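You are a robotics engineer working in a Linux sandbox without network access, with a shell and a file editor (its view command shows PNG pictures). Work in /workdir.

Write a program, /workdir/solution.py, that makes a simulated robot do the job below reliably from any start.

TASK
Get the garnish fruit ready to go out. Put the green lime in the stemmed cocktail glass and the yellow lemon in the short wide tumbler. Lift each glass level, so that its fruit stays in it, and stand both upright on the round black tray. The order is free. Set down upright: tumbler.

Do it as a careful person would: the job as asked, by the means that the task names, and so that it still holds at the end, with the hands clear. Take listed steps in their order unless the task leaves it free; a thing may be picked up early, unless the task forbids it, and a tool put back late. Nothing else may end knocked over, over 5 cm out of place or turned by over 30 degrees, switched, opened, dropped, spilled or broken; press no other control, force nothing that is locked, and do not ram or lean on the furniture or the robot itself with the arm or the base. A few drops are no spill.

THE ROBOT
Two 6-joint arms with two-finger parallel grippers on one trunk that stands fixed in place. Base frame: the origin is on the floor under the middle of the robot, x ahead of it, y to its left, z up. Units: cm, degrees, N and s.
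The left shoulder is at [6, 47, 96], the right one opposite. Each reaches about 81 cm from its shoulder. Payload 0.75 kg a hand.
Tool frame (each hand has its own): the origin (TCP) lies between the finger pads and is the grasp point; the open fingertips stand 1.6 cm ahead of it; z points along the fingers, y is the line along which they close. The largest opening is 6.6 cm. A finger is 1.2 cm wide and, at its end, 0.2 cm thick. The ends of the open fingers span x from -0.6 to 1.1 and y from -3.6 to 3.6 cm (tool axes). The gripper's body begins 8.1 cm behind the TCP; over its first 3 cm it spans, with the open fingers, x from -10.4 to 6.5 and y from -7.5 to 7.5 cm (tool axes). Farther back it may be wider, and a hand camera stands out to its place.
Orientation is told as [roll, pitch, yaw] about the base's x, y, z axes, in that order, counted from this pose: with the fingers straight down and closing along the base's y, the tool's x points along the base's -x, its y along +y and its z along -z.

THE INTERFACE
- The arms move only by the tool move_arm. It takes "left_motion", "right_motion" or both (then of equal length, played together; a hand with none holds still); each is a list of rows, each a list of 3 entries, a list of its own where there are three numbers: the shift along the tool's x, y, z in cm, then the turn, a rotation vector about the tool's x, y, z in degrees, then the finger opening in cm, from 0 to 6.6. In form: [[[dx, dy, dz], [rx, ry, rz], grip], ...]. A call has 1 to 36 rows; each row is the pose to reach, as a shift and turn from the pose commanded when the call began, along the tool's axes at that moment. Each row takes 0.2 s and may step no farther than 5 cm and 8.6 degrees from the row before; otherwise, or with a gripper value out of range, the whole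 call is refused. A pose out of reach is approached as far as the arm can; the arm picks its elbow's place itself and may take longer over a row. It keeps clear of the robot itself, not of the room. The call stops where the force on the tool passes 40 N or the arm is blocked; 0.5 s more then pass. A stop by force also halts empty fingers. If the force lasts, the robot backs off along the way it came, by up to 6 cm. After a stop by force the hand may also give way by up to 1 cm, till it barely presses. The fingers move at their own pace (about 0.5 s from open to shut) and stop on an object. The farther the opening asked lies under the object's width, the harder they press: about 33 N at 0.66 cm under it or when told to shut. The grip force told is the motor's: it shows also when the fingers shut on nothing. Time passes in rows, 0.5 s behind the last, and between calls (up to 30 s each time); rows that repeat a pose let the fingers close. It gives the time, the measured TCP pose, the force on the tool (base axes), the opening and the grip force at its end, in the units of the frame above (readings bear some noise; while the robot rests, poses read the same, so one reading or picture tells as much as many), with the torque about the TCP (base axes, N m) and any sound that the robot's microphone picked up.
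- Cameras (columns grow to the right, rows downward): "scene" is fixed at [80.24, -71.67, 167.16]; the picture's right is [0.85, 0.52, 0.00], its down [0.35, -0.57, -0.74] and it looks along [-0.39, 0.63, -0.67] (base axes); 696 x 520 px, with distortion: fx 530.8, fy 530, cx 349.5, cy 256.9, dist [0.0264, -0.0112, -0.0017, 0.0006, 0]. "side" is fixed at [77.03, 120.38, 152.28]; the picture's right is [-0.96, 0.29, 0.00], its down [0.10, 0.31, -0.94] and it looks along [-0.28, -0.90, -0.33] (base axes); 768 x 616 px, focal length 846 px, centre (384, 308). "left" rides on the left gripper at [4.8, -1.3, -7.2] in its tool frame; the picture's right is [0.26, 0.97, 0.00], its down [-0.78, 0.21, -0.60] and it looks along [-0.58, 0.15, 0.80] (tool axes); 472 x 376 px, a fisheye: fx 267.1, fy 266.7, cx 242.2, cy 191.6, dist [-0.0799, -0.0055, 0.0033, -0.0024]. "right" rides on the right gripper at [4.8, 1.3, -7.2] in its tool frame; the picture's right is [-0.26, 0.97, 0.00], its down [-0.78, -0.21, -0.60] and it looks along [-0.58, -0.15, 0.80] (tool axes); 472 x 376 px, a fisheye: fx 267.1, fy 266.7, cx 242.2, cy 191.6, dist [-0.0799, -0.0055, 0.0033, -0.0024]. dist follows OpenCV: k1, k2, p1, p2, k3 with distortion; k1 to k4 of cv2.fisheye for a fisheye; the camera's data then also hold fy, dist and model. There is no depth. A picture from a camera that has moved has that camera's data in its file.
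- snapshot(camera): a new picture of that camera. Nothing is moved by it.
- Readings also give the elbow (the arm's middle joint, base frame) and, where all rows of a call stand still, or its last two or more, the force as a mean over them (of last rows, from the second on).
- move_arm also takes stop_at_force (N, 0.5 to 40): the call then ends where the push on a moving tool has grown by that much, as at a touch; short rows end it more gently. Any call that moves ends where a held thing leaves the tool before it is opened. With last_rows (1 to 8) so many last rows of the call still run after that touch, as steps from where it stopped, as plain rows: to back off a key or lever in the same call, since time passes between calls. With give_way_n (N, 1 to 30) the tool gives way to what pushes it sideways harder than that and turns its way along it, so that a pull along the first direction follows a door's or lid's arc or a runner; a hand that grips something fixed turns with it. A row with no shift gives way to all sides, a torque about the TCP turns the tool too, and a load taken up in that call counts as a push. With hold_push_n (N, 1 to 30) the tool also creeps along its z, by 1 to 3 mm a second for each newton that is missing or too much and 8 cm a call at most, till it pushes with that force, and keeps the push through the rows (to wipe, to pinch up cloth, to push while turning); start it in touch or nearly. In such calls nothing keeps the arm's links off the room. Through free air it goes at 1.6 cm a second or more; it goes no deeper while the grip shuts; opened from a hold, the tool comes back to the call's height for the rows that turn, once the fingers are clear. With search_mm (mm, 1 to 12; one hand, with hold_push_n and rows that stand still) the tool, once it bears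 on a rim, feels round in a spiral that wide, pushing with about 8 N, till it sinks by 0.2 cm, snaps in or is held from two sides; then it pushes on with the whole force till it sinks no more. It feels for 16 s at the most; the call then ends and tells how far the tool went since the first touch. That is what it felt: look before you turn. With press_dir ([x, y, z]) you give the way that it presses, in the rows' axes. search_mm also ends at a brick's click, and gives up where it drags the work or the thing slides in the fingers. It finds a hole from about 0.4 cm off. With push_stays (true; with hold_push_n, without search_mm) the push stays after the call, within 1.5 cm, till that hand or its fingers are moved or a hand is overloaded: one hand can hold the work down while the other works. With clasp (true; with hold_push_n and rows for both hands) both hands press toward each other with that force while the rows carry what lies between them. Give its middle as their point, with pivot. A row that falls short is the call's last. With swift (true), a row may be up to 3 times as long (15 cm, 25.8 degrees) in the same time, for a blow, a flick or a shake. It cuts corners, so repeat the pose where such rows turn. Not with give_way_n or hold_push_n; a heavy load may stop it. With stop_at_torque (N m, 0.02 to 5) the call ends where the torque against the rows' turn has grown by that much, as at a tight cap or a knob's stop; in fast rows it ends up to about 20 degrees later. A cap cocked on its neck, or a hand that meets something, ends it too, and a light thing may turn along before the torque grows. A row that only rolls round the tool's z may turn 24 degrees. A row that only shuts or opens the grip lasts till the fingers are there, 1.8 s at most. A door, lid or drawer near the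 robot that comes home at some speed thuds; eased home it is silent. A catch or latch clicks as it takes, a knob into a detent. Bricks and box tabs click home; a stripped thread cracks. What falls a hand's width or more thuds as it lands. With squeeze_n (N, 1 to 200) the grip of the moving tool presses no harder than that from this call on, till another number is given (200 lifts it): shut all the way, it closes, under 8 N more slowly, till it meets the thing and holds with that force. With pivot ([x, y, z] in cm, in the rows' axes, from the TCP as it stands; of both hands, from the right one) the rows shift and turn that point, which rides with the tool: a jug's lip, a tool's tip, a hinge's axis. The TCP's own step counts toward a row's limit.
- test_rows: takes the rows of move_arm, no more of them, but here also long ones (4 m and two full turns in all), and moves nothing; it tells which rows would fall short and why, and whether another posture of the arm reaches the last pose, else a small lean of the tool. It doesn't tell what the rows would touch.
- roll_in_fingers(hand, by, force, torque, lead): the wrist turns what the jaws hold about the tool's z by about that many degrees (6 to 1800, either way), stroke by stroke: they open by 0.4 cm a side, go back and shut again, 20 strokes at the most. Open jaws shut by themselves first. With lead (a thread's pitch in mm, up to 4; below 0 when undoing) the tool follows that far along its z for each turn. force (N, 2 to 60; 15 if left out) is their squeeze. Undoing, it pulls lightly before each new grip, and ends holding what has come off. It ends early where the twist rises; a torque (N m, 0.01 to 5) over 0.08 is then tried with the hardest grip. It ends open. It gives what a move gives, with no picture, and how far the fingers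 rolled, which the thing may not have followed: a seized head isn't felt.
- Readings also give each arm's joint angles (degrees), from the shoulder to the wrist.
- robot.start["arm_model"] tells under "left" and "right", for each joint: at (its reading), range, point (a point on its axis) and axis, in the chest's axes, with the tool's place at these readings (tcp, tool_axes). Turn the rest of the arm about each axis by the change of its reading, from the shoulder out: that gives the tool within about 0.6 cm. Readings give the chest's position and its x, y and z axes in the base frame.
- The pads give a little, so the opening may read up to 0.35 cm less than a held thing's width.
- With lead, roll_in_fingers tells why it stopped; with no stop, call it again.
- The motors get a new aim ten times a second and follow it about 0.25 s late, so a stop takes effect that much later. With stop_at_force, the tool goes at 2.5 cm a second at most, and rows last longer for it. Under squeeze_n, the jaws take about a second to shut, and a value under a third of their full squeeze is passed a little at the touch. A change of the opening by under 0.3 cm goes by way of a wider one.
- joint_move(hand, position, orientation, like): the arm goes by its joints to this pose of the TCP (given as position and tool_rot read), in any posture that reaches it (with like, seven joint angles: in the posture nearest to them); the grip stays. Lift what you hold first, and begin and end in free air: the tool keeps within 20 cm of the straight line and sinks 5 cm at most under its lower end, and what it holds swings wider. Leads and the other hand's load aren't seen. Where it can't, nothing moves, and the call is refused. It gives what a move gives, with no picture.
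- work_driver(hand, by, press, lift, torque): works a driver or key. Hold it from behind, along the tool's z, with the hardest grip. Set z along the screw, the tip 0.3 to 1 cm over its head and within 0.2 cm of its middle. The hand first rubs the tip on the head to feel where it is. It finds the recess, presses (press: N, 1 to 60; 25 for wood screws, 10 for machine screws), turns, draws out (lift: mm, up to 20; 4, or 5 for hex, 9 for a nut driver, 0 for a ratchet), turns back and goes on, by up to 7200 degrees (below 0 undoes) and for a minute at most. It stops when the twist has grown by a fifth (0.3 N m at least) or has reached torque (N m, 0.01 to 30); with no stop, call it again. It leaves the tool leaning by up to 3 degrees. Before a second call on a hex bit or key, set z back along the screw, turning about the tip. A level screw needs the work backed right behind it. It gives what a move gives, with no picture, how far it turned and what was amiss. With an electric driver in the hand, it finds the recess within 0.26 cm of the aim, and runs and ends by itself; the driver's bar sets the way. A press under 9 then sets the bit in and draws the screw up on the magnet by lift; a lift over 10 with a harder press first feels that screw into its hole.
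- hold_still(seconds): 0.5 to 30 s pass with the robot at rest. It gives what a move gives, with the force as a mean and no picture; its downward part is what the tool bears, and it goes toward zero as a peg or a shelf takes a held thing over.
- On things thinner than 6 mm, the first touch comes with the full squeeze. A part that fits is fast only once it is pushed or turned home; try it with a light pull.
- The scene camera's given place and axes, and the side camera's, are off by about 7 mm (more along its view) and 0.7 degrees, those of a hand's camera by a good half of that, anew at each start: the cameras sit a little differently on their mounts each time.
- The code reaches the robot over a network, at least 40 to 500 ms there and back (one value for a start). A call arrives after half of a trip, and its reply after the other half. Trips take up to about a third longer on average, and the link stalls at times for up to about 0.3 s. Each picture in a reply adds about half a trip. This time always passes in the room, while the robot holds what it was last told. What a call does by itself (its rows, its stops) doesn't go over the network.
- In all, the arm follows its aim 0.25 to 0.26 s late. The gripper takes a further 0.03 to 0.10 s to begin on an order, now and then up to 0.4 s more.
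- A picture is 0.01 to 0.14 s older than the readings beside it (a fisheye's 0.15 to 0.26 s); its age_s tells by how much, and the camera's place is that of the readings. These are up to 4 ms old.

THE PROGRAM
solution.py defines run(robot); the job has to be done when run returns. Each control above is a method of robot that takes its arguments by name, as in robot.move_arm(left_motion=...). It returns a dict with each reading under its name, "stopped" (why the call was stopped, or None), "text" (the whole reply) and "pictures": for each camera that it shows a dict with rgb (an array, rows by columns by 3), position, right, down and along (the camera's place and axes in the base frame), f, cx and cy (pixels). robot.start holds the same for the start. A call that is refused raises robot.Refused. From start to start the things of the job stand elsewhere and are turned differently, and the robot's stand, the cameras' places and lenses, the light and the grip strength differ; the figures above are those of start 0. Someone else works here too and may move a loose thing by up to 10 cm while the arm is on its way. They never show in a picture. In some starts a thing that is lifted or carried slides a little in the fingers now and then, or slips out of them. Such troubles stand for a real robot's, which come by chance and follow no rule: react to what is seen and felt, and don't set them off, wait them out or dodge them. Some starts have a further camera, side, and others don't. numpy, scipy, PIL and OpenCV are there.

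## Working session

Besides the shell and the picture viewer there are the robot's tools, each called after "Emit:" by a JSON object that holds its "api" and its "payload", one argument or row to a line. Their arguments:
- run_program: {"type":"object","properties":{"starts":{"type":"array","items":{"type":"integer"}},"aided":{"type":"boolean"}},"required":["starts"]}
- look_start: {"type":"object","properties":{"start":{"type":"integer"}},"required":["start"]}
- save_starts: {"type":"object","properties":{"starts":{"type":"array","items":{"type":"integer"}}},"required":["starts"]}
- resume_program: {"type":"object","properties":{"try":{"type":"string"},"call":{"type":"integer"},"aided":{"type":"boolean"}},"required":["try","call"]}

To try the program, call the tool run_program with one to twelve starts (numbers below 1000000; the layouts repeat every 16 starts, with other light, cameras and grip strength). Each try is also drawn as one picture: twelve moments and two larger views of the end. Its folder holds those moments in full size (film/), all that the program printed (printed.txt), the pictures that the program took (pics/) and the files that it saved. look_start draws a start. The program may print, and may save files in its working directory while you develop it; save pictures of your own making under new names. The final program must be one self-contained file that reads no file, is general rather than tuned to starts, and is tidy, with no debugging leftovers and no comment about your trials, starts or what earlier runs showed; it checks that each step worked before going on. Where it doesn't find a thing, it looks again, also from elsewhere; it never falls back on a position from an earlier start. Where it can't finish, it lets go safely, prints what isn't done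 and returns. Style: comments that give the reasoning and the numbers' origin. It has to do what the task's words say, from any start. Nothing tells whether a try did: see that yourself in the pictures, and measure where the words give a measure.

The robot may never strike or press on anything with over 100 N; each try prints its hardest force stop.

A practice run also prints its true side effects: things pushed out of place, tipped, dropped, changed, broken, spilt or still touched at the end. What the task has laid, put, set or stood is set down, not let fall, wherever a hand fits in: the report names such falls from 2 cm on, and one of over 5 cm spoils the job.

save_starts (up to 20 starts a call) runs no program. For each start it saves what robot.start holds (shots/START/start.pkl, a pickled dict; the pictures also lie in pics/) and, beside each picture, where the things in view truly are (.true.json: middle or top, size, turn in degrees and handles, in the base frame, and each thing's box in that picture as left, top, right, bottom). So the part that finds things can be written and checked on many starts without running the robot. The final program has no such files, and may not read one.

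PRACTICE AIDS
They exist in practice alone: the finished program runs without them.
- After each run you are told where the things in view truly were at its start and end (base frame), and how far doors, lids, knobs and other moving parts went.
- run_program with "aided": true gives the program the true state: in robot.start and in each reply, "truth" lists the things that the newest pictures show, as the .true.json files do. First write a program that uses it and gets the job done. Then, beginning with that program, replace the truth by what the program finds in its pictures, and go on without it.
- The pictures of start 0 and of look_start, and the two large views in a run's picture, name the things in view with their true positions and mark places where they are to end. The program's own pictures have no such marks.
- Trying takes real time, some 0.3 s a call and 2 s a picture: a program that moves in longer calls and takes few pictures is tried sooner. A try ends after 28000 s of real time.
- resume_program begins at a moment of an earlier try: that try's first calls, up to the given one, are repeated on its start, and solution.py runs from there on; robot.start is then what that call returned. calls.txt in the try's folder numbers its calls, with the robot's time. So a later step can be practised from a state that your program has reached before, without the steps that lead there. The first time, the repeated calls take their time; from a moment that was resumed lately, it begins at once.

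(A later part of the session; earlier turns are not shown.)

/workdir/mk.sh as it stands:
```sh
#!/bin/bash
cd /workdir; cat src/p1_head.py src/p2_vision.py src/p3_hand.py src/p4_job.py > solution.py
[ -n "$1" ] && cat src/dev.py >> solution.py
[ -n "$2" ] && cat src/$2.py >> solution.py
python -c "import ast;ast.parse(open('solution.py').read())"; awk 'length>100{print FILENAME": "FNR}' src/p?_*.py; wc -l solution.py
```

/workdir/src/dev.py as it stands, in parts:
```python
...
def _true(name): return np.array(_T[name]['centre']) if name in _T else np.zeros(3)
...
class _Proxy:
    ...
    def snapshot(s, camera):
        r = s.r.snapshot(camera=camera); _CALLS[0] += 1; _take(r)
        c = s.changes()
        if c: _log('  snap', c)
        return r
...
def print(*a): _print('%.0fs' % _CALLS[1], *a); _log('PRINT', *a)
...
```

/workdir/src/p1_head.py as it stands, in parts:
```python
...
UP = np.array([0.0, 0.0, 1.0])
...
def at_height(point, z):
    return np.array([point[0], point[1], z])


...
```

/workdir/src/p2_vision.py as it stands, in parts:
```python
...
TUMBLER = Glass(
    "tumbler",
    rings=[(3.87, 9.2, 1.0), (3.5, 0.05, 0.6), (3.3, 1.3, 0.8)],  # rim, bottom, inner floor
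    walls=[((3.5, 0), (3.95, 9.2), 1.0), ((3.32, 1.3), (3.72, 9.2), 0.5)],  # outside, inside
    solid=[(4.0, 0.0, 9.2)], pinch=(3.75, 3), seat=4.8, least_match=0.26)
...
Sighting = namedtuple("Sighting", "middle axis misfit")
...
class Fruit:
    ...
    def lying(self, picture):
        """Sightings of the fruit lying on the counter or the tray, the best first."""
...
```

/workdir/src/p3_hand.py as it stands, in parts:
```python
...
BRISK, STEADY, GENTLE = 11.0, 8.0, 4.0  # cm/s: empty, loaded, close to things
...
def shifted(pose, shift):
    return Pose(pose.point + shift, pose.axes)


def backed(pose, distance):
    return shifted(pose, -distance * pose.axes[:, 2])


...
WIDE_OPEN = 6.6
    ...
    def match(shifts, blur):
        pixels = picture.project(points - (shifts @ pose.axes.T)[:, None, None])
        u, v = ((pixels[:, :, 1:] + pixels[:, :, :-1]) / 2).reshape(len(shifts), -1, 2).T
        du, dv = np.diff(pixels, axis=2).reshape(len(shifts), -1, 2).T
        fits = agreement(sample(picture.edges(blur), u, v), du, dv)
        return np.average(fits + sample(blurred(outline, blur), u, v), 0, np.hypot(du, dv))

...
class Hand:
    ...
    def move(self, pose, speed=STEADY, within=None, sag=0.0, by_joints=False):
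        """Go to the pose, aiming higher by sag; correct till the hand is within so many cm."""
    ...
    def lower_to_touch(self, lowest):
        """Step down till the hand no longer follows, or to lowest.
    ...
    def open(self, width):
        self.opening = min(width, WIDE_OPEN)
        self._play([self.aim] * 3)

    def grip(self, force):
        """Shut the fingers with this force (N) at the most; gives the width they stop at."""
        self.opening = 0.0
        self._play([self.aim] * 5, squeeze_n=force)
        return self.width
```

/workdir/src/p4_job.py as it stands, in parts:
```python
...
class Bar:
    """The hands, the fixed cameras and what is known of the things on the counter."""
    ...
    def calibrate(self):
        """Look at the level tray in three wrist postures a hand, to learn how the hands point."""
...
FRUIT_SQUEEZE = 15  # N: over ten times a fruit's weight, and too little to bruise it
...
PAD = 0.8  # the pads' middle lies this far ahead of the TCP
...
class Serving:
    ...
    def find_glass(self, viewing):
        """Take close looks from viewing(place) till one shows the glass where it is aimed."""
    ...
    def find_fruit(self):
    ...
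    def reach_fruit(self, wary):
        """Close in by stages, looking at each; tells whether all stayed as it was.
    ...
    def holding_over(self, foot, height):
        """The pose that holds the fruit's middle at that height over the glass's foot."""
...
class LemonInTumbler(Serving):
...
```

Emit:
{"api": "run_program", "payload": {
  "starts": [1006,208,209,213,210,108],
  "aided": true
}}

```text
start 1006: the program ran to its end; ended at 248 s after 193 calls; force stops 0; side effects: none; picture: runs/027_start1006/film.png
truly, at the start (base frame, cm): lime middle [37.8, -32.2, 92.3], turned 0.0 degrees; cocktail glass middle [56.0, -31.7, 97.0], turned 159.0 degrees; lemon middle [39.1, 22.8, 92.8], turned -115.0 degrees; tumbler middle [51.6, 20.8, 94.6], turned 176.0 degrees; round tray middle [46.0, -5.0, 91.3], turned -90.0 degrees; plastic cup middle [40.0, 61.0, 94.4], turned -90.0 degrees; plastic cup middle [36.0, 71.0, 94.4], turned 60.0 degrees; plastic cup middle [51.0, 61.0, 94.4], turned 10.0 degrees; sponge middle [37.0, -71.0, 91.6]; plastic cup middle [47.0, 70.0, 94.4], turned -40.0 degrees; lane five send button middle [62.9, -39.4, 90.2], slid to -0.0 (shut 0.0, open 0.2); tall glass middle [40.0, 84.0, 97.5], turned -90.0 degrees; lane one send button middle [65.0, 53.7, 90.2], slid to -0.0 (shut 0.0, open 0.2); lane two send button middle [62.1, 30.2, 90.2], slid to -0.0 (shut 0.0, open 0.2)
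truly, at the end (base frame, cm): lime middle [42.6, -12.7, 102.2], turned 57.0 degrees; cocktail glass middle [42.2, -13.0, 97.4], turned -171.0 degrees; lemon middle [43.8, 3.3, 95.6], turned 81.0 degrees; tumbler middle [44.2, 3.0, 95.0], turned 150.0 degrees; round tray middle [46.0, -5.0, 91.3], turned -90.0 degrees; plastic cup middle [40.0, 61.0, 94.4], turned -90.0 degrees; plastic cup middle [36.0, 71.0, 94.4], turned 60.0 degrees; plastic cup middle [51.0, 61.0, 94.4], turned 10.0 degrees; sponge middle [37.0, -71.0, 91.6]; plastic cup middle [47.0, 70.0, 94.4], turned -40.0 degrees; lane five send button middle [62.9, -39.4, 90.2], slid to -0.0 (shut 0.0, open 0.2); tall glass middle [40.0, 84.0, 97.5], turned -90.0 degrees; lane two send button middle [62.1, 30.2, 90.2], slid to -0.0 (shut 0.0, open 0.2)
truly, parts that move: lane five send button slides from 0 (shut) to 2 (open) mm: -0 at the start, -0 to -0 on the way, -0 at the end; lane one send button slides from 0 (shut) to 2 (open) mm: -0 at the start, -0 to -0 on the way, -0 at the end; lane two send button slides from 0 (shut) to 2 (open) mm: -0 at the start, -0 to -0 on the way, -0 at the end; lane three send button slides from 0 (shut) to 2 (open) mm: -0 at the start, -0 to -0 on the way, -0 at the end; lane four send button slides from 0 (shut) to 2 (open) mm: -0 at the start, -0 to -0 on the way, -0 at the end; lane six send button slides from 0 (shut) to 2 (open) mm: -0 at the start, -0 to -0 on the way, -0 at the end
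93s Setback: stopped in row 26 (left hand): the held thing left the tool; the commanded pose is now the measured one.
247s Done: the tumbler stands on the tray with the lemon in it.
247s Done: the cocktail glass stands on the tray with the lime in it.

start 208: the program ran to its end; ended at 231 s after 183 calls; force stops 0; side effects: none; picture: runs/027_start208/film.png
truly, at the start (base frame, cm): lime middle [48.1, -21.9, 92.3], turned 10.0 degrees; cocktail glass middle [64.2, -32.6, 97.0], turned 32.0 degrees; lemon middle [53.8, 31.3, 92.8], turned -168.0 degrees; tumbler middle [66.7, 25.4, 94.6], turned 123.0 degrees; round tray middle [56.0, 0.0, 91.3], turned -90.0 degrees; plastic cup middle [50.0, 66.0, 94.4], turned -90.0 degrees; sponge middle [47.0, -66.0, 91.6]; plastic cup middle [46.0, 76.0, 94.4], turned 60.0 degrees; plastic cup middle [61.0, 66.0, 94.4], turned 10.0 degrees
truly, at the end (base frame, cm): lime middle [52.6, -7.4, 102.4], turned -123.0 degrees; cocktail glass middle [52.0, -8.5, 97.4], turned 59.0 degrees; lemon middle [51.4, 8.4, 95.7], turned 163.0 degrees; tumbler middle [51.8, 8.1, 95.0], turned 99.0 degrees; round tray middle [56.0, 0.0, 91.3], turned -90.0 degrees; sponge middle [47.0, -66.0, 91.6]; plastic cup middle [50.0, 66.0, 94.4], turned -90.0 degrees; plastic cup middle [46.0, 76.0, 94.4], turned 60.0 degrees; plastic cup middle [61.0, 66.0, 94.4], turned 10.0 degrees
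truly, parts that move: lane two send button slides from 0 (shut) to 2 (open) mm: -0 at the start, -0 to -0 on the way, -0 at the end; lane three send button slides from 0 (shut) to 2 (open) mm: -0 at the start, -0 to -0 on the way, -0 at the end; lane five send button slides from 0 (shut) to 2 (open) mm: -0 at the start, -0 to -0 on the way, -0 at the end; lane four send button slides from 0 (shut) to 2 (open) mm: -0 at the start, -0 to -0 on the way, -0 at the end; lane one send button slides from 0 (shut) to 2 (open) mm: -0 at the start, -0 to -0 on the way, -0 at the end; lane six send button slides from 0 (shut) to 2 (open) mm: -0 at the start, -0 to -0 on the way, -0 at the end
230s Done: the tumbler stands on the tray with the lemon in it.
230s Done: the cocktail glass stands on the tray with the lime in it.

start 209: the program ran to its end; ended at 232 s after 181 calls; force stops 0; side effects: none; picture: runs/027_start209/film.png
truly, at the start (base frame, cm): lime middle [46.0, -32.0, 92.3], turned -112.0 degrees; cocktail glass middle [56.9, -26.2, 97.0], turned -164.0 degrees; lemon middle [37.4, 28.9, 92.8], turned -125.0 degrees; tumbler middle [62.1, 28.0, 94.6], turned -86.0 degrees; round tray middle [48.2, 3.6, 91.2], turned -87.0 degrees; sponge middle [42.0, -61.0, 91.6]; plastic cup middle [45.0, 71.0, 94.4], turned -90.0 degrees; plastic cup middle [56.0, 71.0, 94.4], turned 10.0 degrees; plastic cup middle [41.0, 81.0, 94.4], turned 60.0 degrees
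truly, at the end (base frame, cm): lime middle [45.0, -3.2, 102.2], turned -136.0 degrees; cocktail glass middle [44.2, -3.6, 97.4], turned -135.0 degrees; lemon middle [44.2, 11.8, 95.8], turned 74.0 degrees; tumbler middle [44.4, 11.2, 95.0], turned -110.0 degrees; round tray middle [48.2, 3.6, 91.2], turned -87.0 degrees; sponge middle [42.0, -61.0, 91.6]; plastic cup middle [45.0, 71.0, 94.4], turned -90.0 degrees; plastic cup middle [56.0, 71.0, 94.4], turned 10.0 degrees; plastic cup middle [41.0, 81.0, 94.4], turned 60.0 degrees
truly, parts that move: lane two send button slides from 0 (shut) to 2 (open) mm: -0 at the start, -0 to -0 on the way, -0 at the end; lane three send button slides from 0 (shut) to 2 (open) mm: -0 at the start, -0 to -0 on the way, -0 at the end; lane five send button slides from 0 (shut) to 2 (open) mm: -0 at the start, -0 to -0 on the way, -0 at the end; lane four send button slides from 0 (shut) to 2 (open) mm: -0 at the start, -0 to -0 on the way, -0 at the end; lane one send button slides from 0 (shut) to 2 (open) mm: -0 at the start, -0 to -0 on the way, -0 at the end; lane six send button slides from 0 (shut) to 2 (open) mm: -0 at the start, -0 to -0 on the way, -0 at the end
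230s Done: the tumbler stands on the tray with the lemon in it.
230s Done: the cocktail glass stands on the tray with the lime in it.

start 213: the program ran to its end; ended at 239 s after 196 calls; force stops 0; side effects: none; picture: runs/027_start213/film.png
truly, at the start (base frame, cm): lime middle [46.5, -37.4, 92.3], turned 6.0 degrees; cocktail glass middle [58.0, -34.9, 97.0], turned -58.0 degrees; lemon middle [52.5, 33.9, 92.8], turned 69.0 degrees; tumbler middle [66.2, 35.1, 94.7], turned 10.0 degrees; round tray middle [51.3, 1.0, 91.2], turned -26.0 degrees; plastic cup middle [50.0, 66.0, 94.4], turned -90.0 degrees; sponge middle [47.0, -66.0, 91.6]; plastic cup middle [46.0, 76.0, 94.4], turned 60.0 degrees; plastic cup middle [61.0, 66.0, 94.4], turned 10.0 degrees; plastic cup middle [57.0, 75.0, 94.4], turned -40.0 degrees
truly, at the end (base frame, cm): lime middle [49.3, -5.5, 102.3], turned 43.0 degrees; cocktail glass middle [48.6, -6.3, 97.4], turned -25.0 degrees; lemon middle [47.0, 8.0, 95.7], turned 70.0 degrees; tumbler middle [47.3, 7.5, 95.0], turned -16.0 degrees; round tray middle [51.3, 1.0, 91.2], turned -26.0 degrees; sponge middle [47.0, -66.0, 91.6]; plastic cup middle [50.0, 66.0, 94.4], turned -90.0 degrees; plastic cup middle [46.0, 76.0, 94.4], turned 60.0 degrees; plastic cup middle [61.0, 66.0, 94.4], turned 10.0 degrees; plastic cup middle [57.0, 75.0, 94.4], turned -40.0 degrees
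truly, parts that move: lane two send button slides from 0 (shut) to 2 (open) mm: -0 at the start, -0 to -0 on the way, -0 at the end; lane three send button slides from 0 (shut) to 2 (open) mm: -0 at the start, -0 to -0 on the way, -0 at the end; lane five send button slides from 0 (shut) to 2 (open) mm: -0 at the start, -0 to -0 on the way, -0 at the end; lane four send button slides from 0 (shut) to 2 (open) mm: -0 at the start, -0 to -0 on the way, -0 at the end; lane one send button slides from 0 (shut) to 2 (open) mm: -0 at the start, -0 to -0 on the way, -0 at the end; shaker lid turns from 0 (shut) to 100 (open) degrees: 100 at the start, 100 to 100 on the way, 100 at the end; lane six send button slides from 0 (shut) to 2 (open) mm: -0 at the start, -0 to -0 on the way, -0 at the end
239s Done: the tumbler stands on the tray with the lemon in it.
239s Done: the cocktail glass stands on the tray with the lime in it.

start 210: the program ran to its end; ended at 304 s after 189 calls; force stops 0; side effects: none; picture: runs/027_start210/film.png
truly, at the start (base frame, cm): lime middle [39.9, -25.8, 92.3], turned 13.0 degrees; cocktail glass middle [51.6, -33.9, 97.0], turned -154.0 degrees; lemon middle [43.9, 25.9, 92.8], turned -106.0 degrees; tumbler middle [59.0, 30.5, 94.6], turned -67.0 degrees; round tray middle [43.4, -1.8, 91.2], turned 92.0 degrees; plastic cup middle [45.0, 66.0, 94.4], turned -90.0 degrees; sponge middle [42.0, -66.0, 91.6]; plastic cup middle [41.0, 76.0, 94.4], turned 60.0 degrees; plastic cup middle [56.0, 66.0, 94.4], turned 10.0 degrees; plastic cup middle [52.0, 75.0, 94.4], turned -40.0 degrees
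truly, at the end (base frame, cm): lime middle [39.0, -9.0, 102.1], turned 56.0 degrees; cocktail glass middle [38.8, -9.5, 97.4], turned -120.0 degrees; lemon middle [39.5, 5.8, 95.7], turned -32.0 degrees; tumbler middle [40.2, 5.4, 95.0], turned -100.0 degrees; round tray middle [43.4, -1.8, 91.2], turned 92.0 degrees; plastic cup middle [45.0, 66.0, 94.4], turned -90.0 degrees; sponge middle [42.0, -66.0, 91.6]; plastic cup middle [41.0, 76.0, 94.4], turned 60.0 degrees; plastic cup middle [56.0, 66.0, 94.4], turned 10.0 degrees; plastic cup middle [52.0, 75.0, 94.4], turned -40.0 degrees
truly, parts that move: lane two send button slides from 0 (shut) to 2 (open) mm: -0 at the start, -0 to -0 on the way, -0 at the end; lane three send button slides from 0 (shut) to 2 (open) mm: -0 at the start, -0 to -0 on the way, -0 at the end; lane five send button slides from 0 (shut) to 2 (open) mm: -0 at the start, -0 to -0 on the way, -0 at the end; lane four send button slides from 0 (shut) to 2 (open) mm: -0 at the start, -0 to -0 on the way, -0 at the end; lane one send button slides from 0 (shut) to 2 (open) mm: -0 at the start, -0 to -0 on the way, -0 at the end; lane six send button slides from 0 (shut) to 2 (open) mm: -0 at the start, -0 to -0 on the way, -0 at the end
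301s Done: the tumbler stands on the tray with the lemon in it.
301s Done: the cocktail glass stands on the tray with the lime in it.

start 108: the program ran to its end; ended at 240 s after 187 calls; force stops 0; side effects: none; picture: runs/027_start108/film.png
truly, at the start (base frame, cm): lime middle [33.3, -18.3, 92.3], turned 75.0 degrees; cocktail glass middle [49.5, -31.7, 97.0], turned 61.0 degrees; lemon middle [28.2, 39.7, 92.8], turned 66.0 degrees; tumbler middle [50.7, 31.3, 94.6], turned 142.0 degrees; round tray middle [41.0, 5.0, 91.3], turned -90.0 degrees; sponge middle [32.0, -61.0, 91.6]; plastic cup middle [35.0, 71.0, 94.4], turned -90.0 degrees; plastic cup middle [46.0, 71.0, 94.4], turned 10.0 degrees; lane two send button middle [57.1, 40.2, 90.2], slid to -0.0 (shut 0.0, open 0.2); plastic cup middle [31.0, 81.0, 94.4], turned 60.0 degrees; lane six send button middle [61.3, -52.7, 90.2], slid to -0.0 (shut 0.0, open 0.2); plastic cup middle [42.0, 80.0, 94.4], turned -40.0 degrees; lane five send button middle [57.9, -29.4, 90.2], slid to -0.0 (shut 0.0, open 0.2); coaster middle [35.0, -82.0, 91.5], turned -76.0 degrees; lane one send button middle [60.0, 63.7, 90.2], slid to -0.0 (shut 0.0, open 0.2); coaster middle [35.0, -82.0, 90.9], turned -83.0 degrees
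truly, at the end (base frame, cm): lime middle [38.0, -3.7, 102.1], turned -121.0 degrees; cocktail glass middle [37.8, -4.0, 97.4], turned 100.0 degrees; lemon middle [37.0, 12.8, 95.5], turned 142.0 degrees; tumbler middle [37.4, 12.5, 95.0], turned 114.0 degrees; round tray middle [41.0, 5.0, 91.3], turned -90.0 degrees; sponge middle [32.0, -61.0, 91.6]; plastic cup middle [35.0, 71.0, 94.4], turned -90.0 degrees; plastic cup middle [46.0, 71.0, 94.4], turned 10.0 degrees; lane two send button middle [57.1, 40.2, 90.2], slid to -0.0 (shut 0.0, open 0.2); plastic cup middle [31.0, 81.0, 94.4], turned 60.0 degrees; lane six send button middle [61.3, -52.7, 90.2], slid to -0.0 (shut 0.0, open 0.2); plastic cup middle [42.0, 80.0, 94.4], turned -40.0 degrees; lane five send button middle [57.9, -29.4, 90.2], slid to -0.0 (shut 0.0, open 0.2); coaster middle [35.0, -82.0, 91.5], turned -76.0 degrees; coaster middle [35.0, -82.0, 90.9], turned -83.0 degrees; lane one send button middle [60.0, 63.7, 90.2], slid to -0.0 (shut 0.0, open 0.2)
truly, parts that move: lane two send button slides from 0 (shut) to 2 (open) mm: -0 at the start, -0 to -0 on the way, -0 at the end; lane six send button slides from 0 (shut) to 2 (open) mm: -0 at the start, -0 to -0 on the way, -0 at the end; lane five send button slides from 0 (shut) to 2 (open) mm: -0 at the start, -0 to -0 on the way, -0 at the end; lane one send button slides from 0 (shut) to 2 (open) mm: -0 at the start, -0 to -0 on the way, -0 at the end; lane three send button slides from 0 (shut) to 2 (open) mm: -0 at the start, -0 to -0 on the way, -0 at the end; lane four send button slides from 0 (shut) to 2 (open) mm: -0 at the start, -0 to -0 on the way, -0 at the end
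239s Done: the tumbler stands on the tray with the lemon in it.
239s Done: the cocktail glass stands on the tray with the lime in it.
```

```bash
cd /workdir && python ev.py '027*'; grep CAL runs/027_start1006/log.txt | cut -c1-60; for d in runs/027*; do echo -n "${d#runs/027_start}: "; grep -E "hand (tumbler|cocktail)" $d/log.txt | python -c "
import sys,re,numpy as np
for l in sys.stdin:
    m=re.search(r'hand (\w)[a-z ]+ ([-\d.]+)\(\+([\d.]+)\) err \[([^]]*)\]',l); e=np.array(m[4].split(),float); print('%s%s/%.1f'%(m[1],m[2],np.hypot(*e[:2])),end=' ')
print()"; done; n=$(grep -n "left the tool" runs/027_start1006/log.txt | head -1 | cut -d: -f1); sed -n "$((n-3)),$((n+14))p" runs/027_start1006/log.txt | cut -c1-170
```

```text
027_start1006 tilt 9 3 clear 4.9 3.3 high 7.5 6.2 | 73 find_glass lemo[ -1.8 -18.8 -15.5] | 111 insert lemo[-0.3  0.7 -3. ]
027_start108 tilt 2 5 clear 4.8 3.3 high 7.2 6.0 | 81 lemo slid 0.6 | 97 insert lemo[-0.4  0.2 -3.5]
027_start208 tilt 3 5 clear 4.9 3.3 high 7.3 6.1 | 95 insert lemo[-0.4  0.2 -3.1] | 174 insert lime[ 0.5  0.9 -1.2]
027_start209 tilt 1 4 clear 4.8 3.5 high 7.6 6.0 | 93 insert lemo[ 0.1  0.  -3. ] | 172 insert lime[ 0.9  0.5 -1.5]
027_start210 tilt 7 2 clear 4.2 3.6 high 7.2 6.1 | 101 insert lemo[-0.5  0.  -3.3]
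027_start213 tilt 4 1 clear 4.7 3.6 high 7.6 6.8 | 101 insert lemo[ 0.3  0.3 -2.7] | 183 insert lime[ 0.6  0.9 -1.1]
 16  21.3 CAL tray err [ 0.4   0.08 -1.3 ] shift {'scene': a
1006: t0.46/0.4 t0.53/0.0 t0.57/0.3 t0.59/0.3 t0.54/0.3 t0.55/0.7 t0.34/0.9 t0.67/0.5 c0.76/0.1 c0.81/0.2 c0.60/0.1 c0.65/0.2 c0.66/0.8 c0.62/0.4 c0.76/0.2 
108: t0.47/0.2 t0.78/0.1 t0.60/0.2 t0.60/0.3 t0.56/0.9 t0.37/1.3 t0.68/0.6 c0.74/0.4 c0.81/0.3 c0.68/0.2 c0.72/0.7 c0.75/0.8 c0.65/0.5 c0.82/0.9 
208: t0.52/0.5 t0.46/0.5 t0.46/0.6 t0.59/0.6 t0.54/0.6 t0.36/0.8 t0.67/0.7 c0.77/0.2 c0.71/0.4 c0.62/0.2 c0.68/0.3 c0.62/0.5 c0.47/0.5 c0.79/0.5 
209: t0.43/0.4 t0.37/0.1 t0.33/0.1 t0.58/0.8 t0.52/1.0 t0.35/0.4 t0.66/0.8 c0.77/0.5 c0.75/0.5 c0.68/0.5 c0.72/1.1 c0.64/0.9 c0.74/1.0 c0.81/1.1 
210: t0.36/0.3 t0.53/0.1 t0.43/0.1 t0.60/0.1 t0.60/0.2 t0.50/0.0 t0.72/0.5 c0.82/0.3 c0.83/0.1 c0.65/0.1 c0.69/0.3 c0.78/0.5 c0.63/0.3 c0.82/0.4 
213: t0.38/0.9 t0.36/1.0 t0.38/0.9 t0.56/1.3 t0.60/1.2 t0.51/1.4 t0.70/1.3 c0.78/0.3 c0.78/0.3 c0.66/0.2 c0.71/0.2 c0.55/0.1 c0.67/0.4 c0.83/0.6 c0.76/0.3 
 70  82.4 l fill/reach_fruit  4 [39.6 24.  93.7] e [-0.1  0.1  0.2] F6 w 6.58 q [40 73 65]  
 71  84.8 l fill/fill grip 5 [39.6 24.  93.5] e [-0.1 -0.   0. ] F6 w 5.26 q [41 72 65] lemo[38.9, 22.8, 92.9, 2] 
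 72  87.8 l close_in/find_glass  12 [ 39.7  24.  109.8] e [ 0.1  0.  -0.2] F8 w 5.13 q [39 95 83] lemo[39.0, 22.9, 108.8, 3] 
 73  93.4 l close_in/find_glass  33 [ 35.1   4.  110.1] e [3.  4.9 0.1] F8 w 3.25 q [ 2 75 30] lemo[37.2, 4.1, 93.3, 75] tumb[44.2, 3.0, 95.0, 0] stopped in row 26 (left 
 73  93.4 PRINT Setback: stopped in row 26 (left hand): the held thing left the tool; the commanded pose is now the measured one.
 75  95.9 l find_glass  8 [ 38.3   8.6 111.2] e [-0.3  0.2  0.5] F20 w 6.54 q [ 1 70  1]  
 76  95.9    P36 hand tumbler 0.54(+0.08) err [-0.23 -0.2   0.68]
 76  95.9    P36 lemon shows False
 77  95.9    P37 hand lemon err [ 0.1  -0.84  0.39] yaw -7 rise 0/75 mis 0.026
 78 103.5 l fill/reach_fruit  31 [ 26.9   1.6 110.8] e [-0.1  0.1  0.8] F10 w 6.54 q [-42 107 -75]  
 79 105.2 l fill/reach_fruit  5 [ 27.5  -1.2 105.6] e [-0.1  0.2  1.1] F19 w 6.54 q [-41 103 -72]  
 80 105.2    P38 hand lemon err [-1.08 -1.14  0.73] yaw -13 rise 2/75 mis 0.013
 81 105.2    seems moved False P39 truly 0.3
 82 107.2 l fill/reach_fruit  5 [ 30.2   0.8 100.3] e [-0.1  0.1  1. ] F24 w 6.54 q [-40  86 -68]  
 83 107.2    P40 hand lemon err [-0.99 -1.2   0.5 ] yaw -13 rise 2/75 mis 0.012
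 84 107.2    seems moved False P41 truly 0.3
 85 109.1 l fill/reach_fruit  4 [32.4  1.6 97.6] e [-0.1  0.2  1. ] F5 w 6.54 q [-41  80 -67]  
 86 110.3 l fill/reach_fruit  3 [32.6  1.4 96.4] e [0.  0.1 0.9] F5 w 6.54 q [-41  79 -66]  
```

```bash
cd /workdir && cat > t26.py <<'E'
import re,sys,glob,numpy as np
tot={}
for d in sorted(glob.glob('/workdir/runs/'+sys.argv[1]+'/log.txt')):
    T={}; cur=None; out=[]
    for l in open(d):
        T.update({n:np.array(eval(v)) for n,v in re.findall(r'(lemo|lime|tumb|cock)(\[[^]]*\])',l)})
        m=re.match(r'\s*(\d+)\s+([\d.]+) ([lr]) (\S*) .*?\[([^]]*)\] e .* w ([\d.]+)',l)
        if not m: continue
        t=float(m[2]); p=np.array(m[5].split(),float); w=float(m[6])
        if ' grip ' in l and w>.15 and not cur:
            n={'l':('tumb','lemo'),'r':('cock','lime')}[m[3]][w>3]
            if n in T: cur=dict(n=n,t=t,w=w,r=np.linalg.norm(p-T[n][:3]),ev=[])
        elif cur:
            n=cur['n']; r=np.linalg.norm(p-T[n][:3]); end=' open ' in l or 'left the tool' in l
            if 'left the tool' in l: cur['ev'].append('OUT@%.0f%s'%(t-cur['t'],'(ins)' if m[4].endswith('insert') else ''))
            elif not end and (abs(r-cur['r'])>.33 or (w>3 and abs(w-cur['w'])>.06)):
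                cur['ev'].append('%.1f/w%.2f@%.0f%s'%(r-cur['r'],w,t-cur['t'],'i' if m[4].endswith('insert') else '')); cur['r']=r; cur['w']=w
            if end:
                tot.setdefault(n,[]).append(t-cur['t'])
                if cur['ev']: out.append(n+' '+' '.join(cur['ev'][:7]))
                cur=None
    if out: print(d[14:-8],' | '.join(out))
print({k:(len(v),round(np.mean(v))) for k,v in tot.items()})
E
python t26.py '0*' | cut -c1-220 | grep -E "lemo|lime"
```

```text
006_start1 lemo 0.0/w5.27@56 | lemo 0.0/w5.33@55 -0.1/w5.27@56 | lemo 0.1/w5.30@57 0.1/w5.21@59 | cock 0.4/w0.71@11
007_start3 lemo 0.5/w5.25@11
007_start4 lemo 0.0/w5.34@3 0.3/w5.34@12 0.3/w5.14@43 -0.4/w5.14@56 0.5/w4.99@60 | lemo 0.4/w5.46@16 0.2/w5.38@28 -0.3/w5.24@62 | lemo 0.4/w5.42@12 0.3/w5.42@32 0.0/w5.17@39 0.6/w5.04@42 -0.3/w5.04@47 -0.4/w5.04@56 0.4/w
007_start7 lime -0.4/w4.44@9 | cock 0.5/w0.70@15
008_start0 tumb 0.3/w0.59@3 | lime 0.4/w4.44@16i | cock 7.3/w0.00@4 OUT@5
008_start12 lemo 0.4/w5.18@4 0.5/w5.18@9 | lime 0.0/w4.38@7
008_start14 lemo 0.8/w5.40@9 | cock -0.3/w0.67@7 0.3/w0.67@15
008_start15 lemo 0.5/w5.37@12 | lime 0.6/w4.44@6 | cock -0.4/w0.69@3 0.3/w0.69@10 0.3/w0.69@20
008_start2 lemo -0.6/w5.40@13 OUT@30(ins)
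008_start4 lemo 0.6/w5.38@16
008_start5 lemo 0.4/w5.36@10 0.5/w4.98@14 0.6/w4.98@28i OUT@37(ins) | tumb 0.3/w0.68@31
008_start9 lemo -0.5/w5.24@9 0.3/w5.24@24i | lime 0.4/w4.42@10 -0.4/w4.42@13
018_start0 lemo -0.4/w5.42@3 0.4/w5.42@8 -0.2/w5.34@16 | lime 0.3/w4.40@19i
018_start11 lemo 0.2/w5.18@13
018_start2 lemo 0.4/w5.27@14
018_start3 lemo 0.0/w5.27@3 0.7/w5.21@10 -0.5/w5.21@26i
018_start5 lemo 0.4/w5.32@11 | tumb 0.3/w0.50@23 | cock 1.0/w0.62@5
018_start6 lemo 0.2/w5.38@10 | cock 1.0/w0.24@3
020_start97 lemo 0.3/w5.17@20 | tumb 0.3/w0.45@14 | cock 0.3/w0.42@12
021_start103 lime -0.4/w4.44@16 0.3/w4.44@20 -0.4/w4.44@25
021_start105 lemo 0.4/w5.30@9 0.4/w5.30@14 -0.4/w5.27@22 0.4/w5.27@32 | cock -0.4/w0.51@11
021_start106 lemo 0.1/w5.31@27 0.4/w5.19@33i
021_start108 lemo 0.4/w5.30@9 0.6/w5.20@23 OUT@24 | cock 0.4/w0.60@13
021_start109 lemo 0.4/w5.29@34 -0.4/w5.31@50i | tumb 0.4/w0.30@16
021_start110 lemo -0.4/w5.45@24i
021_start111 lime 0.7/w4.45@7 -0.4/w4.45@9 0.5/w4.45@15 -0.5/w4.45@21 | cock -0.3/w0.49@18
022_start209 lime -0.4/w4.44@15 | cock 0.4/w0.41@23
022_start210 lemo 0.3/w5.01@3 0.4/w5.01@20i | lime 0.3/w4.42@14i
022_start211 lemo 0.4/w5.29@10
022_start213 lemo 0.4/w5.36@11 | tumb 0.5/w0.52@15
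022_start215 lemo 0.2/w5.29@8 | lime -0.4/w4.46@10
024_start1006 lemo -0.4/w5.43@16i
027_start1006 lemo 0.1/w5.13@3 OUT@9 | lemo -0.4/w5.09@10 -0.4/w5.09@20i | lime 0.6/w4.38@3
027_start108 lemo 0.5/w5.30@10 0.4/w5.30@17 | cock 0.3/w0.47@14 | lime 0.4/w4.42@23i
027_start210 tumb 0.3/w0.38@13 | lemo 0.4/w5.08@11
027_start213 tumb 0.4/w0.52@15 | lemo -0.5/w5.04@10
{'lemo': (66, 33), 'tumb': (48, 28), 'lime': (48, 26), 'cock': (48, 26)}
```

```bash
cd /workdir && cat > src/inj3.py <<'E'

# ======================= grip experiment (not in the final program)
def _run(robot):
    global PAD
    bar = Bar(robot); s = LemonInTumbler(bar); bar.calibrate(); hand = s.hand = bar.hands[0]
    s.find_fruit(); s.find_glass(s.full_view); out = {}; home = None
    def rel():
        robot.snapshot('left'); p, a = hand.pose; return (_true('lemon') - p) @ a
    for k in range(21):
        s.grip_behind, PAD = key = [(1.2, .8), (.8, .2), (.4, -.1)][k % 3]; o = out.setdefault(key, []); ws = []
        try:
            hand.opening = WIDE_OPEN
            if not any(s.reach_fruit(False) for _ in range(4)): break
            grasp = hand.pose; home = home or grasp
            s.held = Sighting((s.lying.middle - grasp.point) @ grasp.axes * [1, 0, 1], s.lying.axis @ grasp.axes, 0)
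            ws.append(hand.grip(FRUIT_SQUEEZE)); a = rel()
            hand.move(shifted(grasp, 10 * UP)); ws.append(hand.width)
            place = at_height(bar.places[TUMBLER] + [-4, 16, 0], 90)
            hand.move(s.holding_over(place, 11), by_joints=True); ws.append(hand.width)
            hand.move(shifted(hand.pose, -3 * UP), GENTLE); hand.move(shifted(hand.pose, 3 * UP), GENTLE); ws.append(hand.width)
            hand.move(shifted(home, 10 * UP), by_joints=True); hand.move(shifted(home, 2 * UP)); b = rel(); ws.append(hand.width)
            hand.lower_to_touch(home.point[2] - .5); hand.open(WIDE_OPEN)
            o.append('(%.1f,%.1f)%.1f/%.2f' % (a[0], a[2], np.linalg.norm(a - b), ws[-1]))
            hand.move(backed(hand.pose, 10)); s.find_fruit()
        except NoWay: break
        except Setback as e:
            o.append('OUT%s' % ws if 'left the' in str(e) else str(e)[:20]); hand.opening = WIDE_OPEN
            try: hand.move(shifted(hand.pose, 8 * UP)); s.find_fruit()
            except Setback: break
    for k, v in out.items(): print(k, *v)
E
./mk.sh dev inj3
```

```text
1554 solution.py
```

Emit:
{"api": "run_program", "payload": {
  "starts": [1006,108,5,106],
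  "aided": true
}}

```text
start 1006: the program ran to its end; ended at 1277 s after 720 calls; force stops 0; side effects: none; picture: runs/028_start1006/film.png
truly, at the start (base frame, cm): lime middle [37.8, -32.2, 92.3], turned 0.0 degrees; cocktail glass middle [56.0, -31.7, 97.0], turned 159.0 degrees; lemon middle [39.1, 22.8, 92.8], turned -115.0 degrees; tumbler middle [51.6, 20.8, 94.6], turned 176.0 degrees; round tray middle [46.0, -5.0, 91.3], turned -90.0 degrees; plastic cup middle [40.0, 61.0, 94.4], turned -90.0 degrees; plastic cup middle [36.0, 71.0, 94.4], turned 60.0 degrees; plastic cup middle [51.0, 61.0, 94.4], turned 10.0 degrees; sponge middle [37.0, -71.0, 91.6]; plastic cup middle [47.0, 70.0, 94.4], turned -40.0 degrees; lane five send button middle [62.9, -39.4, 90.2], slid to -0.0 (shut 0.0, open 0.2); tall glass middle [40.0, 84.0, 97.5], turned -90.0 degrees; lane one send button middle [65.0, 53.7, 90.2], slid to -0.0 (shut 0.0, open 0.2); lane two send button middle [62.1, 30.2, 90.2], slid to -0.0 (shut 0.0, open 0.2)
truly, at the end (base frame, cm): lime middle [37.8, -32.2, 92.3], turned 0.0 degrees; cocktail glass middle [56.0, -31.7, 97.0], turned 159.0 degrees; lemon middle [38.6, 24.4, 92.8], turned -111.0 degrees; tumbler middle [51.6, 20.8, 94.6], turned 176.0 degrees; round tray middle [46.0, -5.0, 91.3], turned -90.0 degrees; lane two send button middle [62.1, 30.2, 90.2], slid to -0.0 (shut 0.0, open 0.2); plastic cup middle [40.0, 61.0, 94.4], turned -90.0 degrees; plastic cup middle [51.0, 61.0, 94.4], turned 10.0 degrees; lane three send button middle [60.7, 7.0, 90.2], slid to -0.0 (shut 0.0, open 0.2); sponge middle [37.0, -71.0, 91.6]; plastic cup middle [47.0, 70.0, 94.4], turned -40.0 degrees; plastic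 cup middle [36.0, 71.0, 94.4], turned 60.0 degrees; lane five send button middle [62.9, -39.4, 90.2], slid to -0.0 (shut 0.0, open 0.2)
truly, parts that move: lane five send button slides from 0 (shut) to 2 (open) mm: -0 at the start, -0 to -0 on the way, -0 at the end; lane one send button slides from 0 (shut) to 2 (open) mm: -0 at the start, -0 to -0 on the way, -0 at the end; lane two send button slides from 0 (shut) to 2 (open) mm: -0 at the start, -0 to -0 on the way, -0 at the end; lane three send button slides from 0 (shut) to 2 (open) mm: -0 at the start, -0 to -0 on the way, -0 at the end; lane four send button slides from 0 (shut) to 2 (open) mm: -0 at the start, -0 to -0 on the way, -0 at the end
1277s (1.2, 0.8) (0.7,1.4)0.7/4.97 (1.8,2.1)1.0/5.38 (1.4,2.1)0.9/5.05 (1.8,2.4)1.0/5.21 (1.3,2.1)1.0/5.20 (1.8,2.2)1.0/5.19 (1.4,1.9)1.1/5.19
1277s (0.8, 0.2) (1.6,1.3)1.0/5.43 (1.2,1.1)0.6/5.20 (1.5,1.6)1.0/5.17 (1.0,1.1)1.0/5.22 (1.5,1.3)1.0/5.22 (1.3,1.2)0.8/5.21 (1.6,1.5)1.3/5.19
1277s (0.4, -0.1) (0.8,0.3)1.2/5.28 (1.2,1.0)1.5/5.17 (0.6,0.7)1.1/5.24 (1.1,0.7)1.0/5.20 (0.6,0.7)0.8/5.22 (1.3,1.0)0.8/5.22 (1.0,0.6)0.6/5.22

start 108: the program ran to its end; ended at 940 s after 612 calls; force stops 0; side effects: none; picture: runs/028_start108/film.png
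truly, at the start (base frame, cm): lime middle [33.3, -18.3, 92.3], turned 75.0 degrees; cocktail glass middle [49.5, -31.7, 97.0], turned 61.0 degrees; lemon middle [28.2, 39.7, 92.8], turned 66.0 degrees; tumbler middle [50.7, 31.3, 94.6], turned 142.0 degrees; round tray middle [41.0, 5.0, 91.3], turned -90.0 degrees; sponge middle [32.0, -61.0, 91.6]; plastic cup middle [35.0, 71.0, 94.4], turned -90.0 degrees; plastic cup middle [46.0, 71.0, 94.4], turned 10.0 degrees; lane two send button middle [57.1, 40.2, 90.2], slid to -0.0 (shut 0.0, open 0.2); plastic cup middle [31.0, 81.0, 94.4], turned 60.0 degrees; lane six send button middle [61.3, -52.7, 90.2], slid to -0.0 (shut 0.0, open 0.2); plastic cup middle [42.0, 80.0, 94.4], turned -40.0 degrees; lane five send button middle [57.9, -29.4, 90.2], slid to -0.0 (shut 0.0, open 0.2); coaster middle [35.0, -82.0, 91.5], turned -76.0 degrees; lane one send button middle [60.0, 63.7, 90.2], slid to -0.0 (shut 0.0, open 0.2); coaster middle [35.0, -82.0, 90.9], turned -83.0 degrees
truly, at the end (base frame, cm): lime middle [33.3, -18.3, 92.3], turned 75.0 degrees; cocktail glass middle [49.5, -31.7, 97.0], turned 61.0 degrees; lemon middle [29.5, 41.8, 92.6], turned -106.0 degrees; tumbler middle [50.7, 31.3, 94.6], turned 142.0 degrees; round tray middle [41.0, 5.0, 91.3], turned -90.0 degrees; plastic cup middle [35.0, 71.0, 94.4], turned -90.0 degrees; sponge middle [32.0, -61.0, 91.6]; lane two send button middle [57.1, 40.2, 90.2], slid to -0.0 (shut 0.0, open 0.2); plastic cup middle [46.0, 71.0, 94.4], turned 10.0 degrees; lane one send button middle [60.0, 63.7, 90.2], slid to -0.0 (shut 0.0, open 0.2); plastic cup middle [31.0, 81.0, 94.4], turned 60.0 degrees; plastic cup middle [42.0, 80.0, 94.4], turned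 -40.0 degrees; lane three send button middle [55.7, 17.0, 90.2], slid to -0.0 (shut 0.0, open 0.2); lane six send button middle [61.3, -52.7, 90.2], slid to -0.0 (shut 0.0, open 0.2); lane five send button middle [57.9, -29.4, 90.2], slid to -0.0 (shut 0.0, open 0.2); jigger middle [55.0, 83.0, 94.4], turned -90.0 degrees
truly, parts that move: lane two send button slides from 0 (shut) to 2 (open) mm: -0 at the start, -0 to -0 on the way, -0 at the end; lane six send button slides from 0 (shut) to 2 (open) mm: -0 at the start, -0 to -0 on the way, -0 at the end; lane five send button slides from 0 (shut) to 2 (open) mm: -0 at the start, -0 to -0 on the way, -0 at the end; lane one send button slides from 0 (shut) to 2 (open) mm: -0 at the start, -0 to -0 on the way, -0 at the end; lane three send button slides from 0 (shut) to 2 (open) mm: -0 at the start, -0 to -0 on the way, -0 at the end; lane four send button slides from 0 (shut) to 2 (open) mm: -0 at the start, -0 to -0 on the way, -0 at the end
940s (1.2, 0.8) (1.4,2.0)0.6/5.10 (1.3,1.9)0.9/4.97 (1.2,2.0)0.1/5.25 (1.2,1.7)0.0/5.25 (1.2,1.8)0.4/5.10 OUT[5.25, 5.25, 5.15, 5.15] (0.7,1.6)0.1/5.00
940s (0.8, 0.2) (1.0,1.1)0.1/5.45 (1.0,1.1)0.4/5.40 (1.0,1.0)0.6/5.20 (0.9,1.0)0.9/5.17 (0.8,0.8)0.0/5.25 (0.7,1.2)0.9/5.15 (0.3,0.6)0.1/5.17
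940s (0.4, -0.1) (0.7,0.6)0.1/5.42 (0.6,0.3)0.4/5.22 (0.4,0.3)0.8/5.12 (0.5,0.3)0.7/5.15 (0.6,0.3)0.9/5.20 (0.0,0.1)0.7/5.08 (-0.0,0.1)0.1/5.08

start 5: the program ran to its end; ended at 1183 s after 650 calls; force stops 0; side effects: none; picture: runs/028_start5/film.png
truly, at the start (base frame, cm): lime middle [46.5, -37.4, 92.3], turned 6.0 degrees; cocktail glass middle [58.0, -34.9, 97.0], turned -58.0 degrees; lemon middle [52.5, 33.9, 92.8], turned 69.0 degrees; tumbler middle [66.2, 35.1, 94.7], turned 10.0 degrees; round tray middle [51.3, 1.0, 91.2], turned -26.0 degrees; plastic cup middle [50.0, 66.0, 94.4], turned -90.0 degrees; sponge middle [47.0, -66.0, 91.6]; plastic cup middle [46.0, 76.0, 94.4], turned 60.0 degrees; plastic cup middle [61.0, 66.0, 94.4], turned 10.0 degrees; plastic cup middle [57.0, 75.0, 94.4], turned -40.0 degrees
truly, at the end (base frame, cm): lime middle [46.5, -37.4, 92.3], turned 6.0 degrees; cocktail glass middle [58.0, -34.9, 97.0], turned -58.0 degrees; lemon middle [51.5, 32.9, 92.9], turned 62.0 degrees; tumbler middle [66.2, 35.1, 94.7], turned 10.0 degrees; round tray middle [51.3, 1.0, 91.2], turned -26.0 degrees; lane two send button middle [72.1, 35.2, 90.2], slid to -0.0 (shut 0.0, open 0.2); lane three send button middle [70.7, 12.0, 90.2], slid to -0.0 (shut 0.0, open 0.2); sponge middle [47.0, -66.0, 91.6]; plastic cup middle [50.0, 66.0, 94.4], turned -90.0 degrees; plastic cup middle [61.0, 66.0, 94.4], turned 10.0 degrees; lane one send button middle [75.0, 58.7, 90.2], slid to -0.0 (shut 0.0, open 0.2)
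truly, parts that move: lane two send button slides from 0 (shut) to 2 (open) mm: -0 at the start, -0 to -0 on the way, -0 at the end; lane three send button slides from 0 (shut) to 2 (open) mm: -0 at the start, -0 to -0 on the way, -0 at the end; lane five send button slides from 0 (shut) to 2 (open) mm: -0 at the start, -0 to -0 on the way, -0 at the end; lane four send button slides from 0 (shut) to 2 (open) mm: -0 at the start, -0 to -0 on the way, -0 at the end; lane one send button slides from 0 (shut) to 2 (open) mm: -0 at the start, -0 to -0 on the way, -0 at the end; shaker lid turns from 0 (shut) to 100 (open) degrees: 100 at the start, 100 to 100 on the way, 100 at the end
1183s (1.2, 0.8) (0.1,0.6)0.1/5.32 (-0.1,0.9)0.2/5.22 (0.1,0.8)0.2/5.22 (-0.0,0.8)0.4/5.12 (0.0,0.7)0.3/5.20 (0.5,0.9)0.1/5.06 OUT[5.2, 5.04]
1183s (0.8, 0.2) (-0.3,0.2)0.1/5.40 (-0.1,0.2)0.8/5.02 (-0.2,-0.0)0.7/5.20 (0.1,0.1)0.2/5.22 (0.1,0.0)0.1/5.24 (-0.3,0.1)0.7/5.20 (-0.2,-0.1)0.9/5.12
1183s (0.4, -0.1) (-0.6,-0.7)0.3/5.36 (-0.4,-0.4)0.1/5.22 (-0.6,-0.5)0.9/5.20 (-0.2,-0.5)0.9/5.20 (-0.4,-0.6)0.1/5.18 (-0.5,-0.4)0.1/5.24 (-0.4,-0.7)0.2/5.16

start 106: the program ran to its end; ended at 1006 s after 620 calls; force stops 0; side effects: none; picture: runs/028_start106/film.png
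truly, at the start (base frame, cm): lime middle [45.0, -27.3, 92.3], turned 132.0 degrees; cocktail glass middle [60.8, -35.6, 97.0], turned 58.0 degrees; lemon middle [44.9, 24.4, 92.8], turned 109.0 degrees; tumbler middle [61.5, 26.7, 94.6], turned -158.0 degrees; round tray middle [56.0, 0.0, 91.3], turned -90.0 degrees; sponge middle [47.0, -66.0, 91.6]; plastic cup middle [50.0, 66.0, 94.4], turned -90.0 degrees; plastic cup middle [46.0, 76.0, 94.4], turned 60.0 degrees; plastic cup middle [61.0, 66.0, 94.4], turned 10.0 degrees; plastic cup middle [57.0, 75.0, 94.4], turned -40.0 degrees
truly, at the end (base frame, cm): lime middle [45.0, -27.3, 92.3], turned 132.0 degrees; cocktail glass middle [60.8, -35.6, 97.0], turned 58.0 degrees; lemon middle [44.2, 25.9, 92.9], turned 105.0 degrees; tumbler middle [61.5, 26.7, 94.6], turned -158.0 degrees; round tray middle [56.0, 0.0, 91.3], turned -90.0 degrees; lane two send button middle [72.1, 35.2, 90.2], slid to -0.0 (shut 0.0, open 0.2); sponge middle [47.0, -66.0, 91.6]; plastic cup middle [50.0, 66.0, 94.4], turned -90.0 degrees; lane three send button middle [70.7, 12.0, 90.2], slid to -0.0 (shut 0.0, open 0.2); plastic cup middle [61.0, 66.0, 94.4], turned 10.0 degrees; lane one send button middle [75.0, 58.7, 90.2], slid to -0.0 (shut 0.0, open 0.2); plastic cup middle [46.0, 76.0, 94.4], turned 60.0 degrees
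truly, parts that move: lane two send button slides from 0 (shut) to 2 (open) mm: -0 at the start, -0 to -0 on the way, -0 at the end; lane three send button slides from 0 (shut) to 2 (open) mm: -0 at the start, -0 to -0 on the way, -0 at the end; lane five send button slides from 0 (shut) to 2 (open) mm: -0 at the start, -0 to -0 on the way, -0 at the end; lane four send button slides from 0 (shut) to 2 (open) mm: -0 at the start, -0 to -0 on the way, -0 at the end; lane one send button slides from 0 (shut) to 2 (open) mm: -0 at the start, -0 to -0 on the way, -0 at the end
1006s (1.2, 0.8) (1.4,1.9)0.3/5.29 (1.2,1.7)0.2/5.38 (1.3,1.9)0.1/5.42 (1.3,1.7)0.1/5.14 (1.1,1.7)0.1/5.10 (1.3,1.8)0.2/5.10 (1.2,1.5)0.4/5.08
1006s (0.8, 0.2) (1.2,1.1)0.2/5.42 (1.2,1.0)0.1/5.44 (1.2,1.0)0.2/5.40 (1.0,0.9)0.8/5.10 (0.8,0.9)0.1/5.19 (0.8,0.9)1.5/5.08 (0.6,0.8)0.1/5.23
1006s (0.4, -0.1) (0.4,0.4)0.1/5.35 (0.5,0.5)0.7/5.14 (0.8,0.4)0.7/5.08 (0.6,0.4)0.4/5.04 (0.7,0.2)0.1/5.12 (0.3,0.4)0.1/5.19 (0.4,0.3)0.5/4.98
```

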